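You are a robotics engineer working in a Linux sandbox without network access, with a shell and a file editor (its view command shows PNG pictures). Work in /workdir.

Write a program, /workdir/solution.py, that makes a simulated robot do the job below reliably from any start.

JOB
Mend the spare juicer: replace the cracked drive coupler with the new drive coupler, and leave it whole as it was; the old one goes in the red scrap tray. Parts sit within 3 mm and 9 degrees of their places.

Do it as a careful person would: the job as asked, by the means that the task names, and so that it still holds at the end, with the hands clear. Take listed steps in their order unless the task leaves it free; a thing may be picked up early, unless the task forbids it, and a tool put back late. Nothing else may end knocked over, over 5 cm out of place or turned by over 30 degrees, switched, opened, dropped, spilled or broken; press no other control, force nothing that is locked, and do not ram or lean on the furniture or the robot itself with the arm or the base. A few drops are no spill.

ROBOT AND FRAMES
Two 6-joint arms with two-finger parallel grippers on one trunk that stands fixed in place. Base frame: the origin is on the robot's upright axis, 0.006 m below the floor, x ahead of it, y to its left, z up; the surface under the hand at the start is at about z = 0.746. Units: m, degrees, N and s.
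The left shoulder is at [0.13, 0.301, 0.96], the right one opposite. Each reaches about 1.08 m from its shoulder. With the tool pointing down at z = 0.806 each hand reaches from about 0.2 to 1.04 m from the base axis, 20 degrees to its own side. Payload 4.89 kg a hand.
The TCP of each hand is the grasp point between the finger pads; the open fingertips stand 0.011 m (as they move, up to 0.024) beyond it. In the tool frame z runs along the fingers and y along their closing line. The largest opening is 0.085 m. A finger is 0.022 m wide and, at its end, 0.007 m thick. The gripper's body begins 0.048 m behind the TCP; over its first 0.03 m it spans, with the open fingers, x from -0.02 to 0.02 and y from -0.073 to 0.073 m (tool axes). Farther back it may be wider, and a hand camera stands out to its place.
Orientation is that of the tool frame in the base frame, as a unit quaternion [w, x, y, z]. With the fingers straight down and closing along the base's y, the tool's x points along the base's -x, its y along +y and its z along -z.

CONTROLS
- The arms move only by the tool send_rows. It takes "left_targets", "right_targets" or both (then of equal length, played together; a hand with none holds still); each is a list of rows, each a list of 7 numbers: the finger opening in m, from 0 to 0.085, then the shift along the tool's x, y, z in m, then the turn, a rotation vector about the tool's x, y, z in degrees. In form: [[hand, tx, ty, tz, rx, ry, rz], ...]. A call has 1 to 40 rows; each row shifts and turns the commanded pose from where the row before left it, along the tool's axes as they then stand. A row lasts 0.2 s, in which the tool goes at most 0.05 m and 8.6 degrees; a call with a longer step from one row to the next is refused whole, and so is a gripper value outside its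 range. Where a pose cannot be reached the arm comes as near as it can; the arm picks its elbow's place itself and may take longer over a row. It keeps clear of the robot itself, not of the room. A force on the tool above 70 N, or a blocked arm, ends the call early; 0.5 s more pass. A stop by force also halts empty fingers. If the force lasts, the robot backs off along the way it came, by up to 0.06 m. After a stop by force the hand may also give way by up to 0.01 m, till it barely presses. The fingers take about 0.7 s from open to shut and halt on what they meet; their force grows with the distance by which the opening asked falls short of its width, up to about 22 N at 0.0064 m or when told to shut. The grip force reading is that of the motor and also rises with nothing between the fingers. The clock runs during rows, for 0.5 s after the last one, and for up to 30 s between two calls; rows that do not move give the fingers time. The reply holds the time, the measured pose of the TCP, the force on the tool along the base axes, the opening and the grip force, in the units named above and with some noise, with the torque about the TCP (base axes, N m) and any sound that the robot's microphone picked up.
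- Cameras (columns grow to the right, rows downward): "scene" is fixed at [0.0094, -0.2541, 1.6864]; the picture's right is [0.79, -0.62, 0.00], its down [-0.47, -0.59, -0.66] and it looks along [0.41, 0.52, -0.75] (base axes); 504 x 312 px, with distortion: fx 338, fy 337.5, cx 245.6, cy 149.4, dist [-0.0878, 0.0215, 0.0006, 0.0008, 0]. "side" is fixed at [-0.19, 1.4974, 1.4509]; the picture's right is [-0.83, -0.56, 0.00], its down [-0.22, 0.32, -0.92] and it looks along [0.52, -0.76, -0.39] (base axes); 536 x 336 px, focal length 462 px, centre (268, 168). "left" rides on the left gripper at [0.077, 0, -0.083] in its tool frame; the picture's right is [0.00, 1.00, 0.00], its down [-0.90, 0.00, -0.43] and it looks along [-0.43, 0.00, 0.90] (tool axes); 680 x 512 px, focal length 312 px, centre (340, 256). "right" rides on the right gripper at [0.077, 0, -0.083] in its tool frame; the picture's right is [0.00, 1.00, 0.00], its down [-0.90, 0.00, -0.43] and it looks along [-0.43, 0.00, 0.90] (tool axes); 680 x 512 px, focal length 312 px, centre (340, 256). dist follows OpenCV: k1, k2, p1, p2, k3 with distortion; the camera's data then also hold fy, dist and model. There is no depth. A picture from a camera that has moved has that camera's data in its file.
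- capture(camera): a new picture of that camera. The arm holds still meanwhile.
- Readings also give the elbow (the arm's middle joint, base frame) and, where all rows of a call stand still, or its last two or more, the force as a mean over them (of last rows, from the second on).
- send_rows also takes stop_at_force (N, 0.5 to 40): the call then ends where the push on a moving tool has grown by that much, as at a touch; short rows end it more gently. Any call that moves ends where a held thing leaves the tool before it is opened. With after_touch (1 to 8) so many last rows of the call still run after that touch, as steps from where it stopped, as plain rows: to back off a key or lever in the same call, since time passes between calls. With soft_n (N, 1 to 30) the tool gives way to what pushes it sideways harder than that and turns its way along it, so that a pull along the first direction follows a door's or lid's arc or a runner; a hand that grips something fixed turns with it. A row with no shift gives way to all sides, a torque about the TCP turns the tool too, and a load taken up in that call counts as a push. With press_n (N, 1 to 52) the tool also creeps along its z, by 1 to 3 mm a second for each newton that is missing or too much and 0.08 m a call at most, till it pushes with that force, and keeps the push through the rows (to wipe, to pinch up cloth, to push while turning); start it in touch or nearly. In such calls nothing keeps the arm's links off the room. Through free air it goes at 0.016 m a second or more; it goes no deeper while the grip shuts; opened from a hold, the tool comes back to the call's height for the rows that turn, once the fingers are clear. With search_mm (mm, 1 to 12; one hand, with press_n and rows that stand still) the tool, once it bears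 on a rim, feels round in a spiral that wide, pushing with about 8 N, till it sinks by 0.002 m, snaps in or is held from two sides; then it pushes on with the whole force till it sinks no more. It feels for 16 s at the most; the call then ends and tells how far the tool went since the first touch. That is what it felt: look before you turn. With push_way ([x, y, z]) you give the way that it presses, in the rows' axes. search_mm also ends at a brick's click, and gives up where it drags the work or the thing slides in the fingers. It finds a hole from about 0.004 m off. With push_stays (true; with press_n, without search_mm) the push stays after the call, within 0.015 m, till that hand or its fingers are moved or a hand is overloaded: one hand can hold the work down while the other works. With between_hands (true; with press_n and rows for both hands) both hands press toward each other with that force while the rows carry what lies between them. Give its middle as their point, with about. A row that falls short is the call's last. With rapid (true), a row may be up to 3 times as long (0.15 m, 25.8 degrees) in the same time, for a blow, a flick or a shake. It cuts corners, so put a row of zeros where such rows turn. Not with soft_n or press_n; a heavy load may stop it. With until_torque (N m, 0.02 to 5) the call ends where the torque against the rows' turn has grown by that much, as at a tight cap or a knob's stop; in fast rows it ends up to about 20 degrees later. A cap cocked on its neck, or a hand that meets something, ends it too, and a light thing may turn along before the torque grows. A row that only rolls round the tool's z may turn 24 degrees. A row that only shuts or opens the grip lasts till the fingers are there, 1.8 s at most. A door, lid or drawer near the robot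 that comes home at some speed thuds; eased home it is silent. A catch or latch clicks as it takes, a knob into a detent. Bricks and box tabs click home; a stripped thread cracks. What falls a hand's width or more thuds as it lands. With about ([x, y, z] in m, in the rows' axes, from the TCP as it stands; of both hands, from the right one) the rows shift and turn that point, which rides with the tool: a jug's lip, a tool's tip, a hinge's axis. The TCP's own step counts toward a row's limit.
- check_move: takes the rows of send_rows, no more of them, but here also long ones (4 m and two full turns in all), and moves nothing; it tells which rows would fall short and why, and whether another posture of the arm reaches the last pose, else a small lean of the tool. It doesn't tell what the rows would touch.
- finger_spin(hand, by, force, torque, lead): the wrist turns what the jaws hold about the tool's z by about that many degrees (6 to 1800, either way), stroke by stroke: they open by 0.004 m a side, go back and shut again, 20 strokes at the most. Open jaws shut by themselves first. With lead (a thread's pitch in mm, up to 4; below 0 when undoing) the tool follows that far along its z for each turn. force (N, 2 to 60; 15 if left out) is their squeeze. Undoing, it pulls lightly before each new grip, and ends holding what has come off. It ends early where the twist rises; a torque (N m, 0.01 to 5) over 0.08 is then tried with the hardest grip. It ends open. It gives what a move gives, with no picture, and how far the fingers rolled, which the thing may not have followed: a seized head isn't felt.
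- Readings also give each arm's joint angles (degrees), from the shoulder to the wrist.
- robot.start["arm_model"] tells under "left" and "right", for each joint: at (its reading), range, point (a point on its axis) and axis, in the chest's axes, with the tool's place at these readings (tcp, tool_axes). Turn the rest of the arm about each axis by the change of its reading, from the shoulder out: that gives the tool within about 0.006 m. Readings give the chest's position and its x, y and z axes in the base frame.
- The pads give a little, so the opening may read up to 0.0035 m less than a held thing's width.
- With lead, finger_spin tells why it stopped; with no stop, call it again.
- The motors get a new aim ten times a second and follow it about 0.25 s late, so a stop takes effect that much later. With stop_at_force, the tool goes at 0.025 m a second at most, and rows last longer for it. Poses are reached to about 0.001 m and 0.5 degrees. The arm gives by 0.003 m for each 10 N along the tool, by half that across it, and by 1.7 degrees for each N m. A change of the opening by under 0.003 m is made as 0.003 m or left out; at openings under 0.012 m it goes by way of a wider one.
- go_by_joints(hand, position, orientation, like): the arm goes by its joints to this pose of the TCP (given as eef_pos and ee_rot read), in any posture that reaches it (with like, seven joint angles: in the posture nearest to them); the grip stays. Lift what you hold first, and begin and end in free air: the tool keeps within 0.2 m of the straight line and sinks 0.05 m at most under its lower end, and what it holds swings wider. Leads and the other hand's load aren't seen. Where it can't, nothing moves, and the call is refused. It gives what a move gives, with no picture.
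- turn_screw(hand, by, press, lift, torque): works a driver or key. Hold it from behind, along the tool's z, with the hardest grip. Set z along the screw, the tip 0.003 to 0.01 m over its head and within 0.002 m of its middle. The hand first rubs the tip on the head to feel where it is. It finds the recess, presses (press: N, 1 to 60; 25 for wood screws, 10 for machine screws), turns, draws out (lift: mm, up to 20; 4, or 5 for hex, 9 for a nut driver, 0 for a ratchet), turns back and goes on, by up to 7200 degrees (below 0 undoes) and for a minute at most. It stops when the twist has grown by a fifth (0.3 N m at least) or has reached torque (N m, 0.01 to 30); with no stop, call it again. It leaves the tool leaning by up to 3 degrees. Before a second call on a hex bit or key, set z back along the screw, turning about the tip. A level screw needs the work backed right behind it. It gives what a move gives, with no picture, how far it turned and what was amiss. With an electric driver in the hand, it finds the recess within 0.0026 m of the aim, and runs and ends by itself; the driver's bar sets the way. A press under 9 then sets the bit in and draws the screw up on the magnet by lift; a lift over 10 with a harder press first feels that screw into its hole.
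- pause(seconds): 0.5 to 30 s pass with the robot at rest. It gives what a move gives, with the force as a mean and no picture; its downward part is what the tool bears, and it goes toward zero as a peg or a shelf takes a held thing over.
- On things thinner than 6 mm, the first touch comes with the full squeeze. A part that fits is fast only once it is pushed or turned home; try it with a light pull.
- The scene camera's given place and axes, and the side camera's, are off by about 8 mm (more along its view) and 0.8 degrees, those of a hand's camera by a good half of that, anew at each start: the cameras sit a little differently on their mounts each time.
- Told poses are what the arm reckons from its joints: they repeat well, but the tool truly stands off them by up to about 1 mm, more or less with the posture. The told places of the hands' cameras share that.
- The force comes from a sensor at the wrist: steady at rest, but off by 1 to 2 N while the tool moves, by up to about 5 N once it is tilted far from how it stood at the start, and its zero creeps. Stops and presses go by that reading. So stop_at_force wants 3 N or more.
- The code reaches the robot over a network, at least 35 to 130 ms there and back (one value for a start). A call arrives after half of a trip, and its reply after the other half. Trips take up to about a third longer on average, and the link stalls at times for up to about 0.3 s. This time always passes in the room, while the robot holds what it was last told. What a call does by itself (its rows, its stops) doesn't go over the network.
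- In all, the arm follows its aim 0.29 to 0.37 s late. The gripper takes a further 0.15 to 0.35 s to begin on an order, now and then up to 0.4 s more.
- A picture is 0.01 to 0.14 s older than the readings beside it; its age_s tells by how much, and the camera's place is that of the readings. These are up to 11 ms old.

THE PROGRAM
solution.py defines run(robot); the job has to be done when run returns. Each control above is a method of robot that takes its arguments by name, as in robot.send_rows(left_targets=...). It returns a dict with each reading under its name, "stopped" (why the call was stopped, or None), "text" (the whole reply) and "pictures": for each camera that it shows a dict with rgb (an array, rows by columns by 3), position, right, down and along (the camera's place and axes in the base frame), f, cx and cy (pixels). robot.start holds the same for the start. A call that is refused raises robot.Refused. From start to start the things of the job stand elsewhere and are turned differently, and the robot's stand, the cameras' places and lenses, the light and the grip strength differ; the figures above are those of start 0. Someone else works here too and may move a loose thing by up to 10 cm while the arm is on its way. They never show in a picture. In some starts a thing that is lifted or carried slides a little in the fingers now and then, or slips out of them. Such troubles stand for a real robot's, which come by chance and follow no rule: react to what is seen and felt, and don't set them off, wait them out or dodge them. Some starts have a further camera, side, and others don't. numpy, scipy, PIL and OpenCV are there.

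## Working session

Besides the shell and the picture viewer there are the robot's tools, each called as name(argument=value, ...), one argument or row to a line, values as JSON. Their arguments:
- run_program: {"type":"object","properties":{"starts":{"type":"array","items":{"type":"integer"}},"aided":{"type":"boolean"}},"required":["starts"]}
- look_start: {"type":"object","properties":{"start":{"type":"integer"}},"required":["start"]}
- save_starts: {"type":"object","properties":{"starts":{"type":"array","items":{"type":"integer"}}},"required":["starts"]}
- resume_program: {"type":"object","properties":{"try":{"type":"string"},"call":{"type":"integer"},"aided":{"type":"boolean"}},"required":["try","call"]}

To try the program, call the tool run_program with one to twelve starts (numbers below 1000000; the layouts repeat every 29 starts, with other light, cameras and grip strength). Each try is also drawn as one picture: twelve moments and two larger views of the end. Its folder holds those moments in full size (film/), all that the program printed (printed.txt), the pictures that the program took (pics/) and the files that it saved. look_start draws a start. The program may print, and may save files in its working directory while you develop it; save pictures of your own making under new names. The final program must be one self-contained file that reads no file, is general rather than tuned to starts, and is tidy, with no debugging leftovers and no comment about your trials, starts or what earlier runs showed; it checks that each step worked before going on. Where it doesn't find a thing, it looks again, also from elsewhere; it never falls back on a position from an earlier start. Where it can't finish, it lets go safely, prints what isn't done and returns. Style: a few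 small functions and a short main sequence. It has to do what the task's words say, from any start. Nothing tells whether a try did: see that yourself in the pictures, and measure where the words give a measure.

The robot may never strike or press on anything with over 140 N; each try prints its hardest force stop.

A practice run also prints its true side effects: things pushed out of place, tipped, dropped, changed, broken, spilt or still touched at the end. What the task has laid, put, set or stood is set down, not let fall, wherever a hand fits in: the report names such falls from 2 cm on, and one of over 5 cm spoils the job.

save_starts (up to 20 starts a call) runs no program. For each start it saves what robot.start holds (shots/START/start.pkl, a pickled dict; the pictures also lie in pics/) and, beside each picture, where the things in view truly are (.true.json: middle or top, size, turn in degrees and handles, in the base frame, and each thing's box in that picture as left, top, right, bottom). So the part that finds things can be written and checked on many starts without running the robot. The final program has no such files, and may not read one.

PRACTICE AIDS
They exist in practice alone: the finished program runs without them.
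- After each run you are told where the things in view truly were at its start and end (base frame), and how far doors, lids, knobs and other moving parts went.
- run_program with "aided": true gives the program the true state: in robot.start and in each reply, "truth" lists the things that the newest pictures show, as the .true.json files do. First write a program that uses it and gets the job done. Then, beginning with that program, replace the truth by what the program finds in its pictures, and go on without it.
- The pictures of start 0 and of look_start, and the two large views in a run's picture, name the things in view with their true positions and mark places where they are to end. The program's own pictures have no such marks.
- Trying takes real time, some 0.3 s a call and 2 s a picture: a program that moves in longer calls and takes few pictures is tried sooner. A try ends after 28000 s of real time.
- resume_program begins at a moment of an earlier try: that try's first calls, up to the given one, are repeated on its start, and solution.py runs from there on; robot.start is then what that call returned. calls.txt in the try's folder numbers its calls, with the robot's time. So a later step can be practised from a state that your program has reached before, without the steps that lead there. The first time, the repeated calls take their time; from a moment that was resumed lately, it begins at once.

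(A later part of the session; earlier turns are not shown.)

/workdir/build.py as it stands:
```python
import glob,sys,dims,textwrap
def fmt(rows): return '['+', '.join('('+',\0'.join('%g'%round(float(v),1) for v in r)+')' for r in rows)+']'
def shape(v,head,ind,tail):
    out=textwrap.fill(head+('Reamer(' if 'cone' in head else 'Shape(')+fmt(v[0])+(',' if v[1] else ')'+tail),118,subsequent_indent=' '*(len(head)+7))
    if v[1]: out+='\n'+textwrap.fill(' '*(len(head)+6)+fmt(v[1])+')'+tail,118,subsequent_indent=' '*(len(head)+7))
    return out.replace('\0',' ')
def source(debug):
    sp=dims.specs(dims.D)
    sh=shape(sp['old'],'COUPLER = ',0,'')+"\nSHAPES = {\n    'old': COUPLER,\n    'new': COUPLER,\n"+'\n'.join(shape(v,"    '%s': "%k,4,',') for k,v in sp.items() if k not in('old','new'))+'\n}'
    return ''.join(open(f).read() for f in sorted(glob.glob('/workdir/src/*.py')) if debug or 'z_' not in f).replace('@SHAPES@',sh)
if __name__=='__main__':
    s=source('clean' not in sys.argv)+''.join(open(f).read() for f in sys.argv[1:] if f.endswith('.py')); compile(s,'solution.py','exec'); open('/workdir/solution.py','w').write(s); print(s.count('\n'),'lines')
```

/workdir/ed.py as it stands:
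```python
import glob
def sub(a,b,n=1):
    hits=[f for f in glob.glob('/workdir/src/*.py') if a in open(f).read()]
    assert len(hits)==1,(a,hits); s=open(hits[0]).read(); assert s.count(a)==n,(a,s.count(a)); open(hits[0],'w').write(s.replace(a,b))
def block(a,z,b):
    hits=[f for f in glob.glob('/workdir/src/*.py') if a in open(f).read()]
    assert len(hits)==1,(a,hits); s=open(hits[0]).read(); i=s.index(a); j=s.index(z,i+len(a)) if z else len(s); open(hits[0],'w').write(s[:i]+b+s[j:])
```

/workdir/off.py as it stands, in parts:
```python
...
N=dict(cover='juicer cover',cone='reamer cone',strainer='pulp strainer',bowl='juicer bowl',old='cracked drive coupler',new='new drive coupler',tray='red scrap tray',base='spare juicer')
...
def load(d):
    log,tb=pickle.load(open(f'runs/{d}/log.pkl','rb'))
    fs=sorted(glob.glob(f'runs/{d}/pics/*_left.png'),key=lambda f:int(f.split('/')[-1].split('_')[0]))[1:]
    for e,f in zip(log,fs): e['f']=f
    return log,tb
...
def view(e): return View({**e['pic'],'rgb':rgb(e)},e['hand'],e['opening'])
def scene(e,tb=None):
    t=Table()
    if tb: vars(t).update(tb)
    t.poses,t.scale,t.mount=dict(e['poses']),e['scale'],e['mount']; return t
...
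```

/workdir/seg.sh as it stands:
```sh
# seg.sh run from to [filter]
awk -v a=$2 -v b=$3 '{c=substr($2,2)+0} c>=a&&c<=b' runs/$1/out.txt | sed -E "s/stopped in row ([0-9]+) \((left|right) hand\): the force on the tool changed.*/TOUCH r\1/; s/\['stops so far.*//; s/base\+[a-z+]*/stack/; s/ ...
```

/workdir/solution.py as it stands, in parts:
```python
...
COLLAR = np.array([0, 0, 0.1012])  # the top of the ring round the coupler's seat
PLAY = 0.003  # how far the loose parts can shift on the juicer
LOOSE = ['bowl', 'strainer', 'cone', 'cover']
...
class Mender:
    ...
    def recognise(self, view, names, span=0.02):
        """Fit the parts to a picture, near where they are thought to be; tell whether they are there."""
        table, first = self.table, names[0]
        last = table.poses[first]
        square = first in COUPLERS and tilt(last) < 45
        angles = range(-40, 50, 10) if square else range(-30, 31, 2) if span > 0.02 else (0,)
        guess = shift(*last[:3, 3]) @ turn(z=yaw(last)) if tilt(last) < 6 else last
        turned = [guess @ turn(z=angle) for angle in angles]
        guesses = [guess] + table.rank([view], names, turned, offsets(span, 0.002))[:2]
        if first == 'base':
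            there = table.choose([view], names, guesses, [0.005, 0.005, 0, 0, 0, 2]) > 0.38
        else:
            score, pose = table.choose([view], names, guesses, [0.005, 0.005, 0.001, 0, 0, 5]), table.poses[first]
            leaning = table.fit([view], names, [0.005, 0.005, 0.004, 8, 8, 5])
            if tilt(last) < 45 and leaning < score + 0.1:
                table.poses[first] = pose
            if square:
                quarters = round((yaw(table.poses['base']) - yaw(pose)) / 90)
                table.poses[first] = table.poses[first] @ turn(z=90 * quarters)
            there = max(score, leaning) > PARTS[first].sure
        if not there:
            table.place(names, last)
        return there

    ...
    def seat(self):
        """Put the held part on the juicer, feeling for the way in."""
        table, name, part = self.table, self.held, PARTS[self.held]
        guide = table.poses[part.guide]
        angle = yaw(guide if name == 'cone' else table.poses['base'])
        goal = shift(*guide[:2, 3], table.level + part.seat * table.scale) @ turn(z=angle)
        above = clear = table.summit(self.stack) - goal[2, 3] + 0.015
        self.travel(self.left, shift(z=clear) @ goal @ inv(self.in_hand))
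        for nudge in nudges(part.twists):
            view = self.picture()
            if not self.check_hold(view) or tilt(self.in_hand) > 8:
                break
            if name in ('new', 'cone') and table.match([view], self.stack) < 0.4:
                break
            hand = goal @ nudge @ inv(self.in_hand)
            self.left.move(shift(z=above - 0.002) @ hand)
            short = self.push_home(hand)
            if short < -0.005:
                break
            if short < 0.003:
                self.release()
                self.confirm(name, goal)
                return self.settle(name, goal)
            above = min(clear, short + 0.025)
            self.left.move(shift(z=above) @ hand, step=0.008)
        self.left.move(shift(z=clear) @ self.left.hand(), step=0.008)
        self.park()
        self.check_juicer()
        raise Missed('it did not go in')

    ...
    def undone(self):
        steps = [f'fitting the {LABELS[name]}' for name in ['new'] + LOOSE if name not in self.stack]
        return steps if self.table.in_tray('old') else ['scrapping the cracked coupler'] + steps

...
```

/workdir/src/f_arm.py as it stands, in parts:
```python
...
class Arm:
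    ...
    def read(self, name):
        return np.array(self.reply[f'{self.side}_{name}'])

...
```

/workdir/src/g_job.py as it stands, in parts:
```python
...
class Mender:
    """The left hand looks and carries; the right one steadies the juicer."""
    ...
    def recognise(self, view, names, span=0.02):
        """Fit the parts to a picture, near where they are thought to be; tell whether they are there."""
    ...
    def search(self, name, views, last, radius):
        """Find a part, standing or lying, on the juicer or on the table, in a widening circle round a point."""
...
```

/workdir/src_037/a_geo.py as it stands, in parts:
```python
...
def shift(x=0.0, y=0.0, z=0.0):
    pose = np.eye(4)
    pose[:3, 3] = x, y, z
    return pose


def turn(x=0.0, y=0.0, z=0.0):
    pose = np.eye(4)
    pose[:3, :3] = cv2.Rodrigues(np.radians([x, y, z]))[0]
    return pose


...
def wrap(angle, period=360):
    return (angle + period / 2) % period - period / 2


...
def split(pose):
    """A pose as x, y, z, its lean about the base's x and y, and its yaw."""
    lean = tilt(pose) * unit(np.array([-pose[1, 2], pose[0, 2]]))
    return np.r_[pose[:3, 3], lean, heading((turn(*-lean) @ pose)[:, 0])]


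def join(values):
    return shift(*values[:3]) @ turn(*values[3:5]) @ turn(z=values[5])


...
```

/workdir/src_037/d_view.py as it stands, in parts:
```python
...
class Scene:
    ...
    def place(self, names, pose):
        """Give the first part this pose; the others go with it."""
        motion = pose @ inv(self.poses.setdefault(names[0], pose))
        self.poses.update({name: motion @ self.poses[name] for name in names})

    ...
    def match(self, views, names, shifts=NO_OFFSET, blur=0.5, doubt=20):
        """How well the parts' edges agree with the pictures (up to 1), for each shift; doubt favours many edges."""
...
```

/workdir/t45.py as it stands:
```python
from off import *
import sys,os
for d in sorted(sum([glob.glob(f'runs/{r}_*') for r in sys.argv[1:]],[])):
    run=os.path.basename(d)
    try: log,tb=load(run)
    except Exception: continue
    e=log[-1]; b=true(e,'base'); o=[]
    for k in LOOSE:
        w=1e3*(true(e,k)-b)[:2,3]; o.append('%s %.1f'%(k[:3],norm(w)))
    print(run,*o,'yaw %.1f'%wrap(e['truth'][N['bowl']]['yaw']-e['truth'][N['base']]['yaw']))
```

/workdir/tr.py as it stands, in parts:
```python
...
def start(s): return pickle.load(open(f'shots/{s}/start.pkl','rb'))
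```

run_program(
  starts=[3024,3025,3026,3027,3028,3029,3030,3031,3032,3034,3035,3047],
  aided=true,
)

```text
start 3024: the program ran to its end; ended at 551 s after 202 calls; force stops 0; side effects: none; picture: runs/040_start3024/film.png
truly, at the start (base frame, m): spare juicer middle [0.397, 0.191, 0.802], turned -93.0 degrees; new drive coupler middle [0.443, 0.318, 0.776], turned -134.0 degrees; juicer bowl middle [0.382, 0.191, 0.867], turned -93.0 degrees; pulp strainer middle [0.397, 0.191, 0.896], turned -93.0 degrees; reamer cone middle [0.397, 0.191, 0.912], turned -93.0 degrees; juicer cover middle [0.397, 0.191, 0.934], turned -93.0 degrees; scrap tray top [0.313, -0.127, 0.748], turned -96.0 degrees; spare juicer leaflet middle [0.742, 0.381, 0.879], turned -85.0 degrees; red scrap tray middle [0.313, -0.127, 0.759], turned -96.0 degrees
truly, at the end (base frame, m): spare juicer middle [0.397, 0.191, 0.802], turned -93.0 degrees; new drive coupler middle [0.397, 0.19, 0.872], turned -93.0 degrees; juicer bowl middle [0.382, 0.191, 0.867], turned -92.0 degrees; pulp strainer middle [0.397, 0.191, 0.896], turned -93.0 degrees; reamer cone middle [0.397, 0.19, 0.912], turned -94.0 degrees; juicer cover middle [0.397, 0.189, 0.934], turned -93.0 degrees; cracked drive coupler middle [0.315, -0.124, 0.78], turned -93.0 degrees; scrap tray top [0.313, -0.127, 0.748], turned -96.0 degrees
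The juicer is mended.

start 3025: the program ran to its end; ended at 516 s after 206 calls; force stops 0; side effects: none; picture: runs/040_start3025/film.png
truly, at the start (base frame, m): spare juicer middle [0.843, 0.236, 0.792], turned -85.0 degrees; new drive coupler middle [0.713, 0.271, 0.766], turned 14.0 degrees; juicer bowl middle [0.829, 0.234, 0.855], turned -85.0 degrees; pulp strainer middle [0.843, 0.236, 0.883], turned -85.0 degrees; reamer cone middle [0.843, 0.236, 0.898], turned -85.0 degrees; juicer cover middle [0.843, 0.236, 0.92], turned -85.0 degrees; scrap tray top [0.729, -0.239, 0.739], turned -90.0 degrees
truly, at the end (base frame, m): spare juicer middle [0.843, 0.236, 0.792], turned -85.0 degrees; new drive coupler middle [0.843, 0.236, 0.859], turned 5.0 degrees; juicer bowl middle [0.829, 0.234, 0.855], turned -85.0 degrees; pulp strainer middle [0.843, 0.236, 0.883], turned -85.0 degrees; reamer cone middle [0.843, 0.236, 0.898], turned -84.0 degrees; juicer cover middle [0.844, 0.237, 0.92], turned -85.0 degrees; cracked drive coupler middle [0.727, -0.237, 0.77], turned -86.0 degrees; scrap tray top [0.729, -0.239, 0.739], turned -90.0 degrees; spare juicer leaflet middle [1.088, 0.406, 0.86], turned -72.0 degrees
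The juicer is mended.

start 3026: the program ran to its end; ended at 525 s after 203 calls; force stops 0; side effects: none; picture: runs/040_start3026/film.png
truly, at the start (base frame, m): spare juicer middle [0.874, 0.195, 0.802], turned -64.0 degrees; new drive coupler middle [0.715, 0.318, 0.775], turned 49.0 degrees; juicer bowl middle [0.86, 0.188, 0.87], turned -64.0 degrees; pulp strainer middle [0.874, 0.195, 0.9], turned -64.0 degrees; reamer cone middle [0.874, 0.195, 0.917], turned -64.0 degrees; juicer cover middle [0.874, 0.195, 0.94], turned -64.0 degrees; scrap tray top [0.808, -0.201, 0.745], turned -80.0 degrees; red scrap tray middle [0.808, -0.201, 0.757], turned -80.0 degrees
truly, at the end (base frame, m): spare juicer middle [0.874, 0.195, 0.802], turned -64.0 degrees; new drive coupler middle [0.874, 0.195, 0.875], turned 23.0 degrees; juicer bowl middle [0.861, 0.188, 0.87], turned -64.0 degrees; pulp strainer middle [0.875, 0.195, 0.9], turned -63.0 degrees; reamer cone middle [0.874, 0.195, 0.917], turned -71.0 degrees; juicer cover middle [0.875, 0.195, 0.94], turned -63.0 degrees; cracked drive coupler middle [0.804, -0.194, 0.779], turned -65.0 degrees; scrap tray top [0.808, -0.201, 0.745], turned -80.0 degrees; spare juicer leaflet middle [1.131, 0.443, 0.867], turned -68.0 degrees
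The juicer is mended.

start 3027: the program ran to its end; ended at 629 s after 234 calls; force stops 0; side effects: none; picture: runs/040_start3027/film.png
truly, at the start (base frame, m): spare juicer middle [0.813, 0.132, 0.796], turned -105.0 degrees; new drive coupler middle [0.922, 0.249, 0.769], turned -50.0 degrees; juicer bowl middle [0.798, 0.136, 0.864], turned -105.0 degrees; pulp strainer middle [0.813, 0.132, 0.894], turned -105.0 degrees; reamer cone middle [0.813, 0.132, 0.911], turned -105.0 degrees; juicer cover middle [0.813, 0.132, 0.935], turned -105.0 degrees; scrap tray top [0.604, -0.125, 0.738], turned -120.0 degrees; red scrap tray middle [0.604, -0.125, 0.749], turned -120.0 degrees
truly, at the end (base frame, m): spare juicer middle [0.813, 0.132, 0.796], turned -105.0 degrees; new drive coupler middle [0.812, 0.132, 0.869], turned -15.0 degrees; juicer bowl middle [0.797, 0.137, 0.864], turned -105.0 degrees; pulp strainer middle [0.813, 0.133, 0.894], turned -106.0 degrees; reamer cone middle [0.813, 0.133, 0.911], turned -106.0 degrees; juicer cover middle [0.812, 0.132, 0.935], turned -110.0 degrees; cracked drive coupler middle [0.605, -0.128, 0.772], turned -105.0 degrees; scrap tray top [0.604, -0.125, 0.738], turned -120.0 degrees
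The juicer is mended.

start 3028: the program ran to its end; ended at 596 s after 224 calls; force stops 0; side effects: none; picture: runs/040_start3028/film.png
truly, at the start (base frame, m): spare juicer middle [0.61, 0.227, 0.804], turned -49.0 degrees; new drive coupler middle [0.512, 0.436, 0.778], turned -27.0 degrees; juicer bowl middle [0.599, 0.217, 0.87], turned -49.0 degrees; pulp strainer middle [0.61, 0.227, 0.899], turned -49.0 degrees; reamer cone middle [0.61, 0.227, 0.915], turned -49.0 degrees; juicer cover middle [0.61, 0.227, 0.937], turned -49.0 degrees; scrap tray top [0.545, -0.229, 0.75], turned -87.0 degrees; red scrap tray middle [0.545, -0.229, 0.76], turned -87.0 degrees
truly, at the end (base frame, m): spare juicer middle [0.61, 0.227, 0.804], turned -49.0 degrees; new drive coupler middle [0.611, 0.227, 0.875], turned -48.0 degrees; juicer bowl middle [0.599, 0.218, 0.87], turned -49.0 degrees; pulp strainer middle [0.611, 0.227, 0.899], turned -44.0 degrees; reamer cone middle [0.61, 0.227, 0.915], turned -48.0 degrees; juicer cover middle [0.61, 0.226, 0.937], turned -49.0 degrees; cracked drive coupler middle [0.546, -0.232, 0.782], turned -47.0 degrees; scrap tray top [0.545, -0.229, 0.75], turned -87.0 degrees
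The juicer is mended.

start 3029: the program ran to its end; ended at 534 s after 197 calls; force stops 0; side effects: none; picture: runs/040_start3029/film.png
truly, at the start (base frame, m): spare juicer middle [0.503, 0.285, 0.803], turned -114.0 degrees; new drive coupler middle [0.564, 0.524, 0.775], turned -4.0 degrees; juicer bowl middle [0.489, 0.291, 0.872], turned -114.0 degrees; pulp strainer middle [0.503, 0.285, 0.903], turned -114.0 degrees; reamer cone middle [0.503, 0.285, 0.92], turned -114.0 degrees; juicer cover middle [0.503, 0.285, 0.943], turned -114.0 degrees; scrap tray top [0.378, -0.097, 0.744], turned -95.0 degrees; red scrap tray middle [0.378, -0.097, 0.755], turned -95.0 degrees
truly, at the end (base frame, m): spare juicer middle [0.503, 0.285, 0.803], turned -114.0 degrees; new drive coupler middle [0.503, 0.285, 0.877], turned -24.0 degrees; juicer bowl middle [0.49, 0.291, 0.872], turned -113.0 degrees; pulp strainer middle [0.504, 0.285, 0.903], turned -114.0 degrees; reamer cone middle [0.502, 0.285, 0.92], turned -114.0 degrees; juicer cover middle [0.505, 0.285, 0.943], turned -114.0 degrees; cracked drive coupler middle [0.378, -0.097, 0.779], turned -113.0 degrees; scrap tray top [0.378, -0.098, 0.744], turned -95.0 degrees
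The juicer is mended.

start 3030: the program ran to its end; ended at 691 s after 263 calls; force stops 0; side effects: none; picture: runs/040_start3030/film.png
truly, at the start (base frame, m): spare juicer middle [0.641, 0.196, 0.793], turned -115.0 degrees; new drive coupler middle [0.444, 0.241, 0.766], turned 50.0 degrees; juicer bowl middle [0.627, 0.203, 0.862], turned -115.0 degrees; pulp strainer middle [0.641, 0.196, 0.892], turned -115.0 degrees; reamer cone middle [0.641, 0.196, 0.909], turned -115.0 degrees; juicer cover middle [0.641, 0.196, 0.932], turned -115.0 degrees; scrap tray top [0.4, -0.113, 0.735], turned -93.0 degrees; red scrap tray middle [0.4, -0.113, 0.746], turned -93.0 degrees
truly, at the end (base frame, m): spare juicer middle [0.641, 0.196, 0.793], turned -115.0 degrees; new drive coupler middle [0.642, 0.196, 0.867], turned 66.0 degrees; juicer bowl middle [0.627, 0.203, 0.862], turned -116.0 degrees; pulp strainer middle [0.641, 0.196, 0.892], turned -115.0 degrees; reamer cone middle [0.642, 0.196, 0.91], turned -114.0 degrees; juicer cover middle [0.642, 0.196, 0.932], turned -114.0 degrees; cracked drive coupler middle [0.397, -0.112, 0.769], turned -115.0 degrees; scrap tray top [0.4, -0.113, 0.735], turned -93.0 degrees
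The juicer is mended.

start 3031: the program ran to its end; ended at 548 s after 196 calls; force stops 0; side effects: none; picture: runs/040_start3031/film.png
truly, at the start (base frame, m): spare juicer middle [0.538, 0.188, 0.794], turned -10.0 degrees; new drive coupler middle [0.383, 0.254, 0.768], turned 78.0 degrees; juicer bowl middle [0.536, 0.173, 0.86], turned -10.0 degrees; pulp strainer middle [0.538, 0.188, 0.889], turned -10.0 degrees; reamer cone middle [0.538, 0.188, 0.906], turned -10.0 degrees; juicer cover middle [0.538, 0.188, 0.928], turned -10.0 degrees; scrap tray top [0.486, -0.202, 0.739], turned -82.0 degrees; spare juicer leaflet middle [0.831, 0.43, 0.875], turned -89.0 degrees; red scrap tray middle [0.486, -0.202, 0.749], turned -82.0 degrees
truly, at the end (base frame, m): spare juicer middle [0.538, 0.188, 0.794], turned -10.0 degrees; new drive coupler middle [0.539, 0.188, 0.865], turned 81.0 degrees; juicer bowl middle [0.536, 0.172, 0.86], turned -9.0 degrees; pulp strainer middle [0.538, 0.188, 0.889], turned -12.0 degrees; reamer cone middle [0.539, 0.187, 0.906], turned -9.0 degrees; juicer cover middle [0.537, 0.187, 0.928], turned -9.0 degrees; cracked drive coupler middle [0.486, -0.205, 0.772], turned -9.0 degrees; scrap tray top [0.486, -0.202, 0.739], turned -82.0 degrees
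The juicer is mended.

start 3032: the program ran to its end; ended at 640 s after 261 calls; force stops 0; side effects: none; picture: runs/040_start3032/film.png
truly, at the start (base frame, m): spare juicer middle [0.724, 0.07, 0.796], turned -146.0 degrees; new drive coupler middle [1.057, 0.328, 0.769], turned -5.0 degrees; juicer bowl middle [0.715, 0.083, 0.864], turned -146.0 degrees; pulp strainer middle [0.724, 0.07, 0.894], turned -146.0 degrees; reamer cone middle [0.724, 0.07, 0.91], turned -146.0 degrees; juicer cover middle [0.724, 0.07, 0.933], turned -146.0 degrees; scrap tray top [0.471, -0.071, 0.739], turned -134.0 degrees; red scrap tray middle [0.471, -0.071, 0.751], turned -134.0 degrees
truly, at the end (base frame, m): spare juicer middle [0.724, 0.07, 0.796], turned -146.0 degrees; new drive coupler middle [0.724, 0.07, 0.869], turned 34.0 degrees; juicer bowl middle [0.715, 0.082, 0.864], turned -146.0 degrees; pulp strainer middle [0.723, 0.07, 0.894], turned -148.0 degrees; reamer cone middle [0.724, 0.071, 0.911], turned -147.0 degrees; juicer cover middle [0.724, 0.071, 0.933], turned -148.0 degrees; cracked drive coupler middle [0.472, -0.073, 0.773], turned -147.0 degrees; scrap tray top [0.471, -0.071, 0.739], turned -134.0 degrees
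The juicer is mended.

start 3034: the program ran to its end; ended at 589 s after 227 calls; force stops 0; side effects: none; picture: runs/040_start3034/film.png
truly, at the start (base frame, m): spare juicer middle [0.768, 0.09, 0.79], turned -134.0 degrees; new drive coupler middle [0.889, 0.241, 0.764], turned 104.0 degrees; juicer bowl middle [0.758, 0.101, 0.856], turned -134.0 degrees; pulp strainer middle [0.768, 0.09, 0.885], turned -134.0 degrees; reamer cone middle [0.768, 0.09, 0.902], turned -134.0 degrees; juicer cover middle [0.768, 0.09, 0.924], turned -134.0 degrees; scrap tray top [0.511, -0.091, 0.735], turned -122.0 degrees; red scrap tray middle [0.511, -0.091, 0.747], turned -122.0 degrees
truly, at the end (base frame, m): spare juicer middle [0.768, 0.09, 0.79], turned -134.0 degrees; new drive coupler middle [0.769, 0.09, 0.861], turned 137.0 degrees; juicer bowl middle [0.758, 0.101, 0.856], turned -133.0 degrees; pulp strainer middle [0.769, 0.09, 0.885], turned -134.0 degrees; reamer cone middle [0.769, 0.09, 0.902], turned -132.0 degrees; juicer cover middle [0.769, 0.09, 0.924], turned -140.0 degrees; cracked drive coupler middle [0.512, -0.089, 0.768], turned -133.0 degrees; scrap tray top [0.512, -0.091, 0.735], turned -122.0 degrees
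cover: stopped in row 7 (left hand): the held thing left the tool; the commanded pose is now the measured one; trying again
The juicer is mended.

start 3035: the program ran to its end; ended at 684 s after 255 calls; force stops 0; side effects: none; picture: runs/040_start3035/film.png
truly, at the start (base frame, m): spare juicer middle [0.535, 0.198, 0.81], turned -109.0 degrees; new drive coupler middle [0.546, 0.464, 0.782], turned 30.0 degrees; juicer bowl middle [0.52, 0.204, 0.88], turned -109.0 degrees; pulp strainer middle [0.535, 0.198, 0.91], turned -109.0 degrees; reamer cone middle [0.535, 0.198, 0.928], turned -109.0 degrees; juicer cover middle [0.535, 0.198, 0.952], turned -109.0 degrees; scrap tray top [0.485, -0.195, 0.751], turned -82.0 degrees; spare juicer leaflet middle [0.752, 0.494, 0.89], turned -89.0 degrees; red scrap tray middle [0.485, -0.195, 0.762], turned -82.0 degrees
truly, at the end (base frame, m): spare juicer middle [0.535, 0.198, 0.81], turned -109.0 degrees; new drive coupler middle [0.535, 0.199, 0.885], turned 71.0 degrees; juicer bowl middle [0.521, 0.204, 0.88], turned -109.0 degrees; pulp strainer middle [0.535, 0.199, 0.91], turned -107.0 degrees; reamer cone middle [0.536, 0.199, 0.928], turned -18.0 degrees; juicer cover middle [0.535, 0.199, 0.952], turned -108.0 degrees; cracked drive coupler middle [0.481, -0.196, 0.786], turned -108.0 degrees; scrap tray top [0.485, -0.195, 0.751], turned -82.0 degrees; spare juicer leaflet middle [0.752, 0.494, 0.89], turned -89.0 degrees
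cone: stopped in row 8 (left hand): the held thing left the tool; the commanded pose is now the measured one; trying again
The juicer is mended.

start 3047: the program ran to its end; ended at 518 s after 195 calls; force stops 0; side effects: none; picture: runs/040_start3047/film.png
truly, at the start (base frame, m): spare juicer middle [0.592, 0.161, 0.796], turned -91.0 degrees; new drive coupler middle [0.471, 0.312, 0.769], turned -87.0 degrees; juicer bowl middle [0.577, 0.161, 0.864], turned -91.0 degrees; pulp strainer middle [0.592, 0.161, 0.894], turned -91.0 degrees; reamer cone middle [0.592, 0.161, 0.911], turned -91.0 degrees; juicer cover middle [0.592, 0.161, 0.935], turned -91.0 degrees; scrap tray top [0.462, -0.178, 0.738], turned -81.0 degrees; spare juicer leaflet middle [0.665, 0.577, 0.863], turned -93.0 degrees; red scrap tray middle [0.462, -0.178, 0.749], turned -81.0 degrees
truly, at the end (base frame, m): spare juicer middle [0.592, 0.161, 0.796], turned -91.0 degrees; new drive coupler middle [0.592, 0.161, 0.869], turned -90.0 degrees; juicer bowl middle [0.578, 0.162, 0.864], turned -91.0 degrees; pulp strainer middle [0.594, 0.161, 0.894], turned -90.0 degrees; reamer cone middle [0.592, 0.161, 0.911], turned -90.0 degrees; juicer cover middle [0.594, 0.16, 0.935], turned -91.0 degrees; cracked drive coupler middle [0.464, -0.18, 0.773], turned -91.0 degrees; scrap tray top [0.463, -0.178, 0.738], turned -81.0 degrees
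The juicer is mended.
```

```bash
cd /workdir && cp -r src src_040; python3 rep.py 040 | cut -c1-260; python3 t45.py 038 040 | tail -8
```

```text
3024 |new 24.6 0.1 -0.4 |bow 12.6 6.2 |str 5.4 |con 5.9 |cov 6.3 # 
3025 |new 21.2 0. -6.9 |bow 5.8 |str 5.8 |con 7.1 |cov 5.8 # 
3026 |new 22.9 0. -1.0 |bow 6.2 |str 6.1 |con 6. |cov 6.2 # 
3027 |new 19.1 -0.2 -9.5 <sea bow c134> <sid bow c148> <sea bow c160> |bow 6.3 |str 5.5 |con 5.9 |cov 5.6 # 
3028 |new 17.3 0. -1.3 |bow 11.6..(6)..6.1 |str 4.5 |con 3.5 |cov 6.4 # 
3029 |new 23.3 0. -2.4 |bow 6.2 |str 5.6 |con 6.8 |cov 5.9 # 
3030 <sea new c106> <sea new c128> |new 25.2 0. 0.5 |bow 12.5 12.6 5.6 |str 5.2 |con 23.7..(7)..5.9 |cov 4.9 # 
3031 |new 15.4 0.1 -2.2 |bow 5.4 |str 7. |con 5.9 |cov 5.5 # 
3032 <sid new c117> <sea new c130> |new 24.4 0. -0.6 <sea bow c160> <sea bow c185> <sid bow c199> |bow 6. |str 6. |con 5.9 |cov 6.2 # 
3034 <sea new c109> |new 23.2 0. -1.7 |bow 5.5 |str 5.4 |con 6.3 |cov <rec cov c196> <sea cov c200> |cov 6.1 # 
3035 |new 21.2 0.2 -3.0 |bow 13.4 14.4 6. |str 5.6 |con c179['heard: thud'] <rec con c179> <sea con c183> <sea con c205> |con 25.8 25.9 6.5 |cov 6.2 # 
3047 |new 22. 0.1 -1.1 |bow 6.4 |str 5.9 |con 6.6 |cov 6. # 
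040_start3028 bow 0.8 str 1.0 con 0.0 cov 1.0 yaw 0.0
040_start3029 bow 1.5 str 1.0 con 1.0 cov 2.0 yaw 1.0
040_start3030 bow 0.2 str 0.0 con 1.0 cov 1.0 yaw -1.0
040_start3031 bow 1.2 str 0.0 con 1.4 cov 1.4 yaw 1.0
040_start3032 bow 0.9 str 1.0 con 1.0 cov 1.0 yaw 0.0
040_start3034 bow 1.2 str 1.0 con 1.0 cov 1.0 yaw 1.0
040_start3035 bow 1.3 str 1.0 con 1.4 cov 1.0 yaw 0.0
040_start3047 bow 1.7 str 2.0 con 0.0 cov 2.2 yaw 0.0
```

```bash
cd /workdir && grep -n "> seat\|felt press" runs/040_start3030/out.txt runs/040_start3028/out.txt | awk '{print $2,$3,$4,$5}' | tr '\n' ';'; echo; a=$(grep "> seat cone" runs/040_start3030/out.txt | awk '{print substr($2,2)}'); ./seg.sh 040_start3030 $((a-50)) $((a+32)) "fit p.* (new|cone)|felt left|TOUCH" | sed -E 's/F \[.*//' | cut -c1-125 | tail -34
```

```text
c122 felt press [-102.4];c139 > seat new;c149 felt press [0.5];c163 > seat bowl;c186 > seat strainer;c201 > seat cone;c248 > seat cover;c114 > seat new;c123 felt press [-1.3];c136 > seat bowl;c171 > seat strainer;c194 > seat cone;c209 > seat cover;
c167 l 24 [615.1 130.9 891.2 1.2 -0.2 158.7] 
c167 felt left [-0.5 0.1 12.5]
c171 l 11 [617. 129.8 891.3 1.2 0.1 160.1] 
c171 felt left [0. -0.2 12.6]
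c175 l 11 [614.2 132.1 883.7 1.5 -0.6 157.5] 
c175 felt left [0.2 0.1 5.6]
c183 felt left [-0.1 -0.2 -0.7]
c190 l 13 [667.4 253.4 920.9 -0.2 -0.2 155.4] 
c190 felt left [0.2 -0.2 5.2]
c196 fit p56 cone 0.62 [639.8 -60.3 733.3 -0. 0. 153. ] ERR cone [-1.2 -0.3 1.6] yaw -1.0 tilt 0.0/0
c198 felt left [0.5 0.1 -0.6]
c201 fit p57 cone 0.52 [639.5 -60. 771.3 0.8 1.1 152.9] ERR cone [-1. -1.4 0.5] yaw -1.1 tilt 1.3/0
c203 fit p58 cone 0.49 [641.2 196. 926.1 0.8 -0.1 156.3] ERR cone [0.1 -0.4 0.4] yaw 0.3 tilt 0.8/1
c205 l 15 [640.8 195. 926. -1.6 -1.2 154.9] 
c205 felt left [0.3 0. 23.7]
c207 fit p59 cone 0.49 [640.9 194.6 924. -0.3 0.3 155.3] ERR cone [0. -1.2 0.2] yaw 0.3 tilt 0.4/2
c209 l 14 [640.6 195.8 927.1 -0.4 -2.1 -175.5] 
c209 felt left [0.2 0.9 24.9]
c211 fit p60 cone 0.47 [639.9 194.2 924.7 -0.4 -0.2 -174.8] ERR cone [-0.2 -0.6 1. ] yaw 0.2 tilt 0.5/2
c213 l 15 [641.2 195.7 927.4 -1.6 -0.8 124.8] 
c213 felt left [0.1 0.8 25.4]
c215 fit p61 cone 0.49 [641.6 194.1 925.2 -0.1 -1.1 126.1] ERR cone [0. -0.8 0.4] yaw 0.1 tilt 1.1/2
c217 l 15 [641.7 195.1 923.2 -1.6 -1. 154.5] 
c217 felt left [0.7 0.6 20.8]
c219 fit p62 cone 0.47 [640.2 193.4 921.1 0. 0.7 155.4] ERR cone [-0.4 -0.6 0.4] yaw 0.4 tilt 0.7/2
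c221 l 13 [641.4 194.8 927.9 -0.6 -2.3 -175.6] 
c221 felt left [0.6 0.6 25.6]
c223 fit p63 cone 0.47 [640.8 192.9 926.2 -0.7 -0.2 -174.4] ERR cone [-0.3 -0.7 0.4] yaw -0.4 tilt 0.8/2
c225 l 15 [641.3 195.9 927. -1.7 -1. 124.9] 
c225 felt left [0.1 1.5 24.9]
c227 fit p64 cone 0.48 [641.2 194. 925.2 0.7 -1.1 125.9] ERR cone [-0.3 -1.3 0.4] yaw -0.1 tilt 1.3/2
c229 l 14 [641.4 196.4 908.4 -2.1 -1.3 154.3] 
c229 felt left [0.3 0.4 5.9]
c233 fit p65 cone 0.50 [642.5 195.8 880.7 -0. 0. 155.9] ERR cone [-0.5 -1.2 -0. ] yaw -0.1 tilt 0.0/1
```

```bash
cd /workdir && ./seg.sh 040_start3030 141 155 | cut -c1-125; grep -h "felt press" runs/04[0]*/out.txt runs/038*/out.txt | awk '{print $NF}' | tr '\n' ' '
```

```text
c141 l 3 [640.2 196.5 925. -0.3 0.8 155.6] F [0.2 -0.2 -0.6] o 15.9 92.8 
c142 fit p43 new 0.50 [640.2 195.9 867.9 1.1 -0.4 155.6] ERR new [-1.1 -1.8 1.1] yaw -0.4 tilt 1.2/1
c142 hold [-0.8 -0. -57.1 -1.8 0.5 -0.1]
c143 l 3 [641.7 196.4 925.8 -1.4 1.1 155. ] F [0.2 -0.3 -0.3] o 15.9 92.5 
c144 l 13 [640.7 196.1 909.9 -1.4 1.3 155.6] F [0.6 0.3 1.1] o 15.9 92.7 TOUCH r7
c144 felt left [-0.5 -0.6 25.2]
c145 l 15 [640.7 196.1 909.8 -1.4 1.3 155.6] F [-4.5 1.4 22.1] o 15.9 92.7 
c146 l 15 [641.7 196.4 905. -1.4 1.1 155.5] F [-7.6 2.5 37. ] o 15.9 91.9 
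c147 l 40 [641.5 196.4 891.2 -1.1 0.9 155.5] F [-11.9 2.8 51.3] o 15.9 93.0 
c148 l 10 [641.6 196.4 891.2 -1.2 1. 155.5] F [0.4 -0.1 0.1] o 15.9 92.5 
c149 l 3 [641.6 196.5 891.2 -1.3 1. 155.5] F [2.3 -2.2 -0.4] o 15.9 92.4 
c149 felt left [0.4 -0.2 0. ]
c149 felt press [0.5]
c150 l 1 [640.9 197.1 891. -1.6 1.4 155.5] F [0.5 0.1 0.2] o 36.3 0.2 
c151 l 7 [642.3 198.3 940.6 -1.6 1.4 155.5] F [0.1 0.1 -0.8] o 36.3 0.1 
c151 > confirm ('new',)
c152 l 5 [640.3 194.5 944. -0.3 -0.2 155.5] F [0. 0.3 -0.3] o 85.1 0.0 
c153 fit p44 new 0.67 [641.1 195.2 834.5 -0. 0. 154.1] ERR new [-0.9 -0.8 1.7] yaw -1.9 tilt 0.0/2
c153 rec True ERR new [-0.9 -0.8 1.7] yaw -1.9 tilt 0.0/2
c154 l 5 [641.3 195.1 943.2 0. 0.2 155.5] F [0.5 0.7 0.6] o 85.1 0.1 
c155 fit p45 stack 0.69 [641. 195. 732.7 -0. 0. 155.6] ERR base [0. -1. 1.3] yaw 0.6 tilt 0.0/0
c155 rec True ERR base [0. -1. 1.3] yaw 0.6 tilt 0.0/0
c155 > locate ('bowl',)
[-0.4] [-6.9] [-1.0] [-9.5] [-1.3] [-2.4] [-102.4] [0.5] [-2.2] [-99.1] [-0.6] [-1.7] [-3.0] [-1.1] [-1.2] [-9.9] [-1.7] [-1.4] [-7.3] [-1.1] [-1.9] [-1.0] [-1.8] [-0.5] [-1.6] [-1.5] 
```

```bash
cd /workdir && cat > t55.py <<'E'
from off import *
import sys,re
for r in sys.argv[1:]:
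  for d in sorted(glob.glob(f'runs/{r}_*')):
    log,tb=load(d[5:]); o=next(e['truth'][N['old']] for e in log if N['old'] in e['truth']); n=log[-1]['truth'][N['new']]
    L=open(d+'/out.txt').read().split('\n'); i=max(i for i,l in enumerate(L) if 'felt press' in l)
    zs=[re.search(r'\[ *\S+ +\S+ +(\S+).*F \[(.*?)\]',l) for l in L[i-8:i-1] if ' l ' in l]
    print(d[14:],'dz %d tilt %d yaw %d'%(round(1e3*(n['centre'][2]-o['centre'][2])),n['tilt'],wrap(n['yaw']-o['yaw'],90)),' '.join('%.0f'%(float(z[1])-float(zs[-1][1])) for z in zs[:3]),'F%.0f'%norm(np.float32(zs[3][2].split()[:2])),end=' | ')
E
python3 t55.py 037 038 040
```

```text
3000 dz 0 tilt 0 yaw 1 25 8 7 F7 | 3002 dz 0 tilt 0 yaw 1 22 7 1 F16 | 3005 dz 0 tilt 0 yaw -1 0 -0 -0 F1 | 3008 dz 0 tilt 0 yaw 0 20 1 1 F12 | 3009 dz 0 tilt 0 yaw 0 1 0 0 F12 | 3010 dz 1 tilt 1 yaw 0 23 6 -0 F12 | 3012 dz 0 tilt 0 yaw -1 17 1 0 F16 | 3013 dz 0 tilt 0 yaw 1 18 7 0 F7 | 3014 dz 0 tilt 0 yaw 1 19 13 1 F10 | 3015 dz 0 tilt 1 yaw -1 19 14 0 F4 | 3016 dz 0 tilt 0 yaw 0 16 7 7 F10 | 3017 dz 1 tilt 1 yaw 1 17 0 -0 F5 | 3018 dz 1 tilt 1 yaw 1 1 1 1 F12 | 3019 dz 0 tilt 0 yaw -1 19 9 0 F13 | 3020 dz 0 tilt 0 yaw 0 20 4 0 F11 | 3021 dz 0 tilt 0 yaw -2 12 -0 -1 F6 | 3022 dz 0 tilt 0 yaw 0 17 1 1 F12 | 3023 dz 0 tilt 0 yaw 1 20 12 1 F9 | 3024 dz 0 tilt 0 yaw 0 19 9 1 F7 | 3025 dz 0 tilt 0 yaw 0 22 6 0 F10 | 3026 dz 0 tilt 0 yaw -3 18 1 1 F12 | 3027 dz 0 tilt 0 yaw 0 23 8 0 F4 | 3028 dz 0 tilt 0 yaw 1 13 1 1 F12 | 3029 dz 0 tilt 0 yaw 0 20 1 1 F6 | 3030 dz 0 tilt 1 yaw 1 19 19 14 F12 | 3031 dz 0 tilt 0 yaw 1 12 1 0 F14 | 3032 dz 0 tilt 1 yaw 0 19 14 0 F6 | 3034 dz 0 tilt 0 yaw 1 19 2 2 F11 | 3035 dz 0 tilt 0 yaw 0 18 1 1 F8 | 3047 dz 0 tilt 0 yaw 1 17 0 0 F12 | 
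```

```bash
cd /workdir && python3 - <<'E'
import glob,re
for f in sorted(glob.glob('runs/03[789]*/out.txt')+glob.glob('runs/040*/out.txt')):
    t=open(f).read()
    if 'check_juicer' not in t: continue
    s=t[t.rindex('check_juicer'):]
    first=re.search(r'base\+old\+bowl\+strainer\+cone\+cover (\S+)',t)[1]
    print(f[14:18],first[1:],'/'.join(x[1:] for x in re.findall(r'base\+\S+ (\S+)',s)),*['%s,%s'%(a[1:],b) for a,b in re.findall(r'fit p\d+ bowl\+\S+ (\S+).*tilt (\S+)/',s)],end=' | ')
E
python3 build.py clean; python3 -m pyflakes solution.py 2>&1 | head -5; awk 'length>120' solution.py
```

```text
3000 .51 .51 .51,0.3 | 3002 .60 .57 .58,0.2 | 3005 .47 .40 .43,0.8 | 3008 .47 .46 .46,0.9 | 3009 .55 .52 .55,0.3 | 3010 .53 .54 .52,0.6 | 3012 .53 .53 .53,0.1 | 3013 .54 .54 .54,0.0 | 3014 .59 .59 .60,0.4 | 3015 .60 .59 .60,0.1 | 3016 .49 .46 .49,0.4 | 3017 .48 .49 .49,0.2 | 3019 .58 .55 .58,0.2 | 3020 .55 .54 .54,0.3 | 3021 .56 .55 .56,0.1 | 3022 .56 .55 .55,0.3 | 3023 .57 .56 .56,0.4 | 3024 .56 .56 .55,0.1 | 3025 .55 .54 .55,0.0 | 3026 .59 .58 .57,0.4 | 3027 .56 .51 .53,1.0 | 3028 .44 .42 .43,1.2 | 3029 .53 .54 .56,0.3 | 3030 .55 .55 .55,0.7 | 3031 .58 .60 .60,0.3 | 3032 .56 .46 .52,1.0 | 3034 .56 .56 .56,0.2 | 3035 .58 .54 .56,0.6 | 3047 .52 .53 .53,0.1 | 1197 lines
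python3.13: No module named pyflakes
```

```bash
cd /workdir && python3 - <<'E'
import glob,re,collections,numpy as np
T=collections.defaultdict(list);F=collections.defaultdict(list)
for f in sorted(glob.glob('runs/0[2-4]*/out.txt')):
    if int(f[5:8])<23: continue
    L=open(f).read().split('\n')
    for l,n in zip(L,L[1:]):
        m=re.search(r'fit p\d+ (base\S*) (\S+)',l)
        if m and ' rec ' in n: (T if 'True' in n else F)[m[1].count('+')].append(float(m[2]))
for k in sorted(T): print(k,len(T[k]),sorted(T[k])[:8],'false',sorted(F[k])[::-1][:8])
E
cat > t56.py <<'E'
from off import *
import pickle,collections
from multiprocessing import Pool
st=pickle.load(open(glob.glob('shots/*/start.pkl')[0],'rb'))
class R: start=st
def one(d):
    log,tb=load(d[5:]); L=open(d+'/out.txt').read().split('\n'); out=[]; rng=np.random.default_rng(1)
    import re
    for l,n in zip(L,L[1:]):
        m_=re.search(r'fit p(\d+) (base\S*) (\S+)',l)
        if m_ and 'rec True' in n:
            e=log[int(m_[1])]; names=m_[2].split('+'); v=view(e)
            for k in range(2):
                m=Mender(R); m.table=scene(e,tb); m.table.place(names,shift(*turn(z=rng.uniform(0,360))[:2,0]*rng.uniform(.035,.09))@m.table.poses['base'])
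                sc=[]; ch=m.table.choose; m.table.choose=lambda *a:(sc.append(ch(*a)),sc[-1])[1]; m.recognise(v,names)
                if norm((m.table.poses['base']-e['poses']['base'])[:2,3])>0.005: out.append((len(names)-1,round(float(sc[0]),2)))
    return out
if __name__=='__main__':
    F=collections.defaultdict(list)
    for o in Pool(2).map(one,sorted(glob.glob('runs/040_*'))):
        for k,s in o: F[k].append(s)
    for k in sorted(F): print(k,len(F[k]),sorted(F[k])[::-1][:6])
E
OMP_NUM_THREADS=1 python3 t56.py
```

```text
0 111 [0.57, 0.59, 0.59, 0.6, 0.6, 0.6, 0.6, 0.6] false [0.06, 0.03, 0.02, 0.02]
1 162 [0.64, 0.68, 0.68, 0.68, 0.69, 0.69, 0.69, 0.69] false []
2 97 [0.44, 0.45, 0.46, 0.47, 0.47, 0.47, 0.47, 0.48] false []
3 157 [0.48, 0.51, 0.53, 0.53, 0.53, 0.6, 0.65, 0.65] false []
4 116 [0.56, 0.57, 0.57, 0.57, 0.57, 0.59, 0.64, 0.65] false []
5 146 [0.4, 0.42, 0.44, 0.46, 0.46, 0.46, 0.46, 0.46] false []
0 28 [0.1, 0.09, 0.08, 0.08, 0.08, 0.07]
1 48 [0.1, 0.09, 0.09, 0.09, 0.09, 0.09]
2 24 [0.08, 0.08, 0.08, 0.07, 0.06, 0.06]
3 24 [0.16, 0.15, 0.14, 0.14, 0.14, 0.14]
4 24 [0.1, 0.1, 0.1, 0.09, 0.09, 0.09]
5 48 [0.07, 0.07, 0.06, 0.06, 0.06, 0.06]
```

```bash
cd /workdir && cat > t57.py <<'E'
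from off import *
import re,collections
T=collections.defaultdict(list);F=collections.defaultdict(list)
for d in sorted(glob.glob('runs/0[34]*')):
    if d[5:8] not in ('030','033','037','038','039','040'): continue
    L=open(d+'/out.txt').read().split('\n'); log,tb=load(d[5:]); seat=None
    for l,n in zip(L,L[1:]):
        m=re.search(r'> (\w+) \(?\'?(\w+)',l)
        if m: seat=m[2] if m[1]=='seat' else None
        if 'calib' in l:
            T['calib'].append(round(float(l.split('[')[1].split(']')[0])/100,2))
        m=re.search(r'fit p(\d+) (\w+)\S* (\S+)',l)
        if m and ' rec ' in n and m[2]!='base': (T if 'True' in n else F)[m[2]].append(float(m[3]))
        if m and ' hold ' in n:
            T[m[2]+'H'].append(float(m[3]))
            if seat in('new','cone'): e=log[int(m[1])]; s=scene(e,tb); s.poses[seat]=e['hand']@e['in_hand']; T['under'+seat].append(round(float(s.match([view(e)],e['stack'])[0]),2))
for k in sorted(T): print(k,len(T[k]),*sorted(T[k])[:7],'false' if F[k] else '',*sorted(F[k])[::-1][:9])
E
python3 t57.py
```

```text
bowl 173 0.52 0.66 0.68 0.69 0.69 0.7 0.7 false 0.08 0.07 0.06 0.0
bowlH 275 0.37 0.43 0.54 0.57 0.57 0.58 0.58 
calib 57 0.04 0.48 0.49 0.5 0.52 0.52 0.53 
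cone 203 0.4 0.41 0.42 0.43 0.43 0.43 0.44 false 0.26 0.22 0.1 0.05
coneH 290 0.08 0.34 0.34 0.35 0.35 0.37 0.37 
cover 181 0.5 0.51 0.51 0.52 0.52 0.54 0.54 
coverH 287 0.33 0.33 0.36 0.36 0.36 0.36 0.36 
new 173 0.65 0.67 0.67 0.67 0.68 0.68 0.68 false 0.06 0.06 0.06 0.04
newH 118 0.4 0.4 0.43 0.44 0.45 0.46 0.48 
old 55 0.56 0.58 0.58 0.59 0.59 0.59 0.59 
oldH 110 0.46 0.48 0.49 0.51 0.51 0.51 0.51 
strainer 180 0.61 0.69 0.7 0.74 0.74 0.74 0.74 false 0.44 0.43 0.42 0.41 0.4
strainerH 226 0.68 0.69 0.69 0.69 0.69 0.7 0.7 
undercone 85 0.13 0.19 0.38 0.4 0.41 0.43 0.43 
undernew 55 0.56 0.62 0.62 0.62 0.63 0.63 0.65 
```

```bash
cd /workdir && cat > e31.py <<'E'
from ed import *
sub("[0.005, 0.005, 0, 0, 0, 2]) > 0.38","[0.005, 0.005, 0, 0, 0, 2]) > SURE")
sub("table.match([view], self.stack) < 0.4:","table.match([view], self.stack) < SURE:")
sub("PLAY = 0.003 ","SURE = 0.3  # how well the edges of the juicer have to match\nPLAY = 0.003 ")
E
python3 e31.py && python3 build.py clean && sed -n 138,162p solution.py && tail -5 solution.py && python3 - <<'E'
import ast,re
s=open('/workdir/solution.py').read(); t=ast.parse(s)
names=[n.name for n in ast.walk(t) if isinstance(n,(ast.FunctionDef,ast.ClassDef))]+[x.id for n in t.body if isinstance(n,ast.Assign) for x in n.targets]+[a.name for n in t.body if isinstance(n,ast.ImportFrom) for a in n.names]
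print('unused',[n for n in names if len(re.findall(r'\b%s\b'%n,s))<2])
print('long',[(n.name,n.end_lineno-n.lineno+1) for n in ast.walk(t) if isinstance(n,ast.FunctionDef) and n.end_lineno-n.lineno>22])
print(re.findall(r'truth|open\(|pickle|trial|start \d|debug',s), '\n\n\n\n' in s)
E
```

```text
1198 lines
        return super().holds(np.stack([x / size, y / size, z], -1))


COUPLER = Shape([(0, 0.5), (20.7, 0.5), (20.7, 7.1), (0, 7.1)],
                [(-7.4, 7.4, -7.4, 7.4, 7.1, 60.3)])
SHAPES = {
    'old': COUPLER,
    'new': COUPLER,
    'base': Shape([(0, 2.9), (69.1, 2.9), (62.6, 93.6), (37.4, 93.6), (35.6, 101.3), (22.7, 101.3), (22.7, 93.6),
                   (0, 93.6)],
                  [(49, 58.3, 10.8, 16.2, 93.6, 100.9), (49, 58.3, -16.2, -10.8, 93.6, 100.9),
                   (-3.6, 3.6, -3.6, 3.6, 93.6, 114.2)]),
    'bowl': Shape([(12.4, 13.8), (66.6, 13.8), (66.6, 53.8), (61.9, 53.8), (61.9, 13.3), (15.9, 13.3), (15.9, 36.8),
                   (12.4, 36.8), (12.4, 13.8)],
                  [(66, 93.6, 6.8, 9.4, 1.6, 25.2), (66, 93.6, -9.4, -6.8, 1.6, 25.2),
                   (66, 93.6, -9.4, 9.4, 1.6, 13)]),
    'strainer': Shape([(12.3, 0.5), (60.5, 0.5), (60.5, 15), (67.6, 15), (67.6, 17.5), (60.5, 17.5), (60.5, 33),
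                       (57.1, 33), (57.1, 3.2), (12.3, 3.2), (12.3, 0.5)]),
    'cone': Reamer([(0, 0), (25.5, 0), (25.5, 18.5), (25.2, 18.5), (23.5, 28.1), (16.5, 40.1), (7.5, 50.1),
                   (0, 54.3)]),
    'cover': Shape([(0, 0.4), (66.6, 0.4), (66.6, 27.6), (62.1, 27.6), (46.7, 50.9), (11.3, 50.9), (11.3, 70),
                    (0, 70)]),
}

# seat: height of its foot on the juicer; guide: the part that centres it; twists: turns to try if it
        mender.check_juicer()
        print('The juicer is mended.')
    except Exception as trouble:
        print(f'Stopped: {trouble}. Not done:', ', '.join(mender.undone()))
    mender.withdraw()
unused ['run']
long [('fit', 38), ('seat', 29)]
[] False
```

```bash
cd /workdir && python3 - <<'E'
from ed import *
sub("', '.join(mender.undone()))","', '.join(mender.undone()) or 'the last check')")
E
python3 build.py clean && cp solution.py final_041.py && cp -r src src_041
```

```text
1198 lines
```

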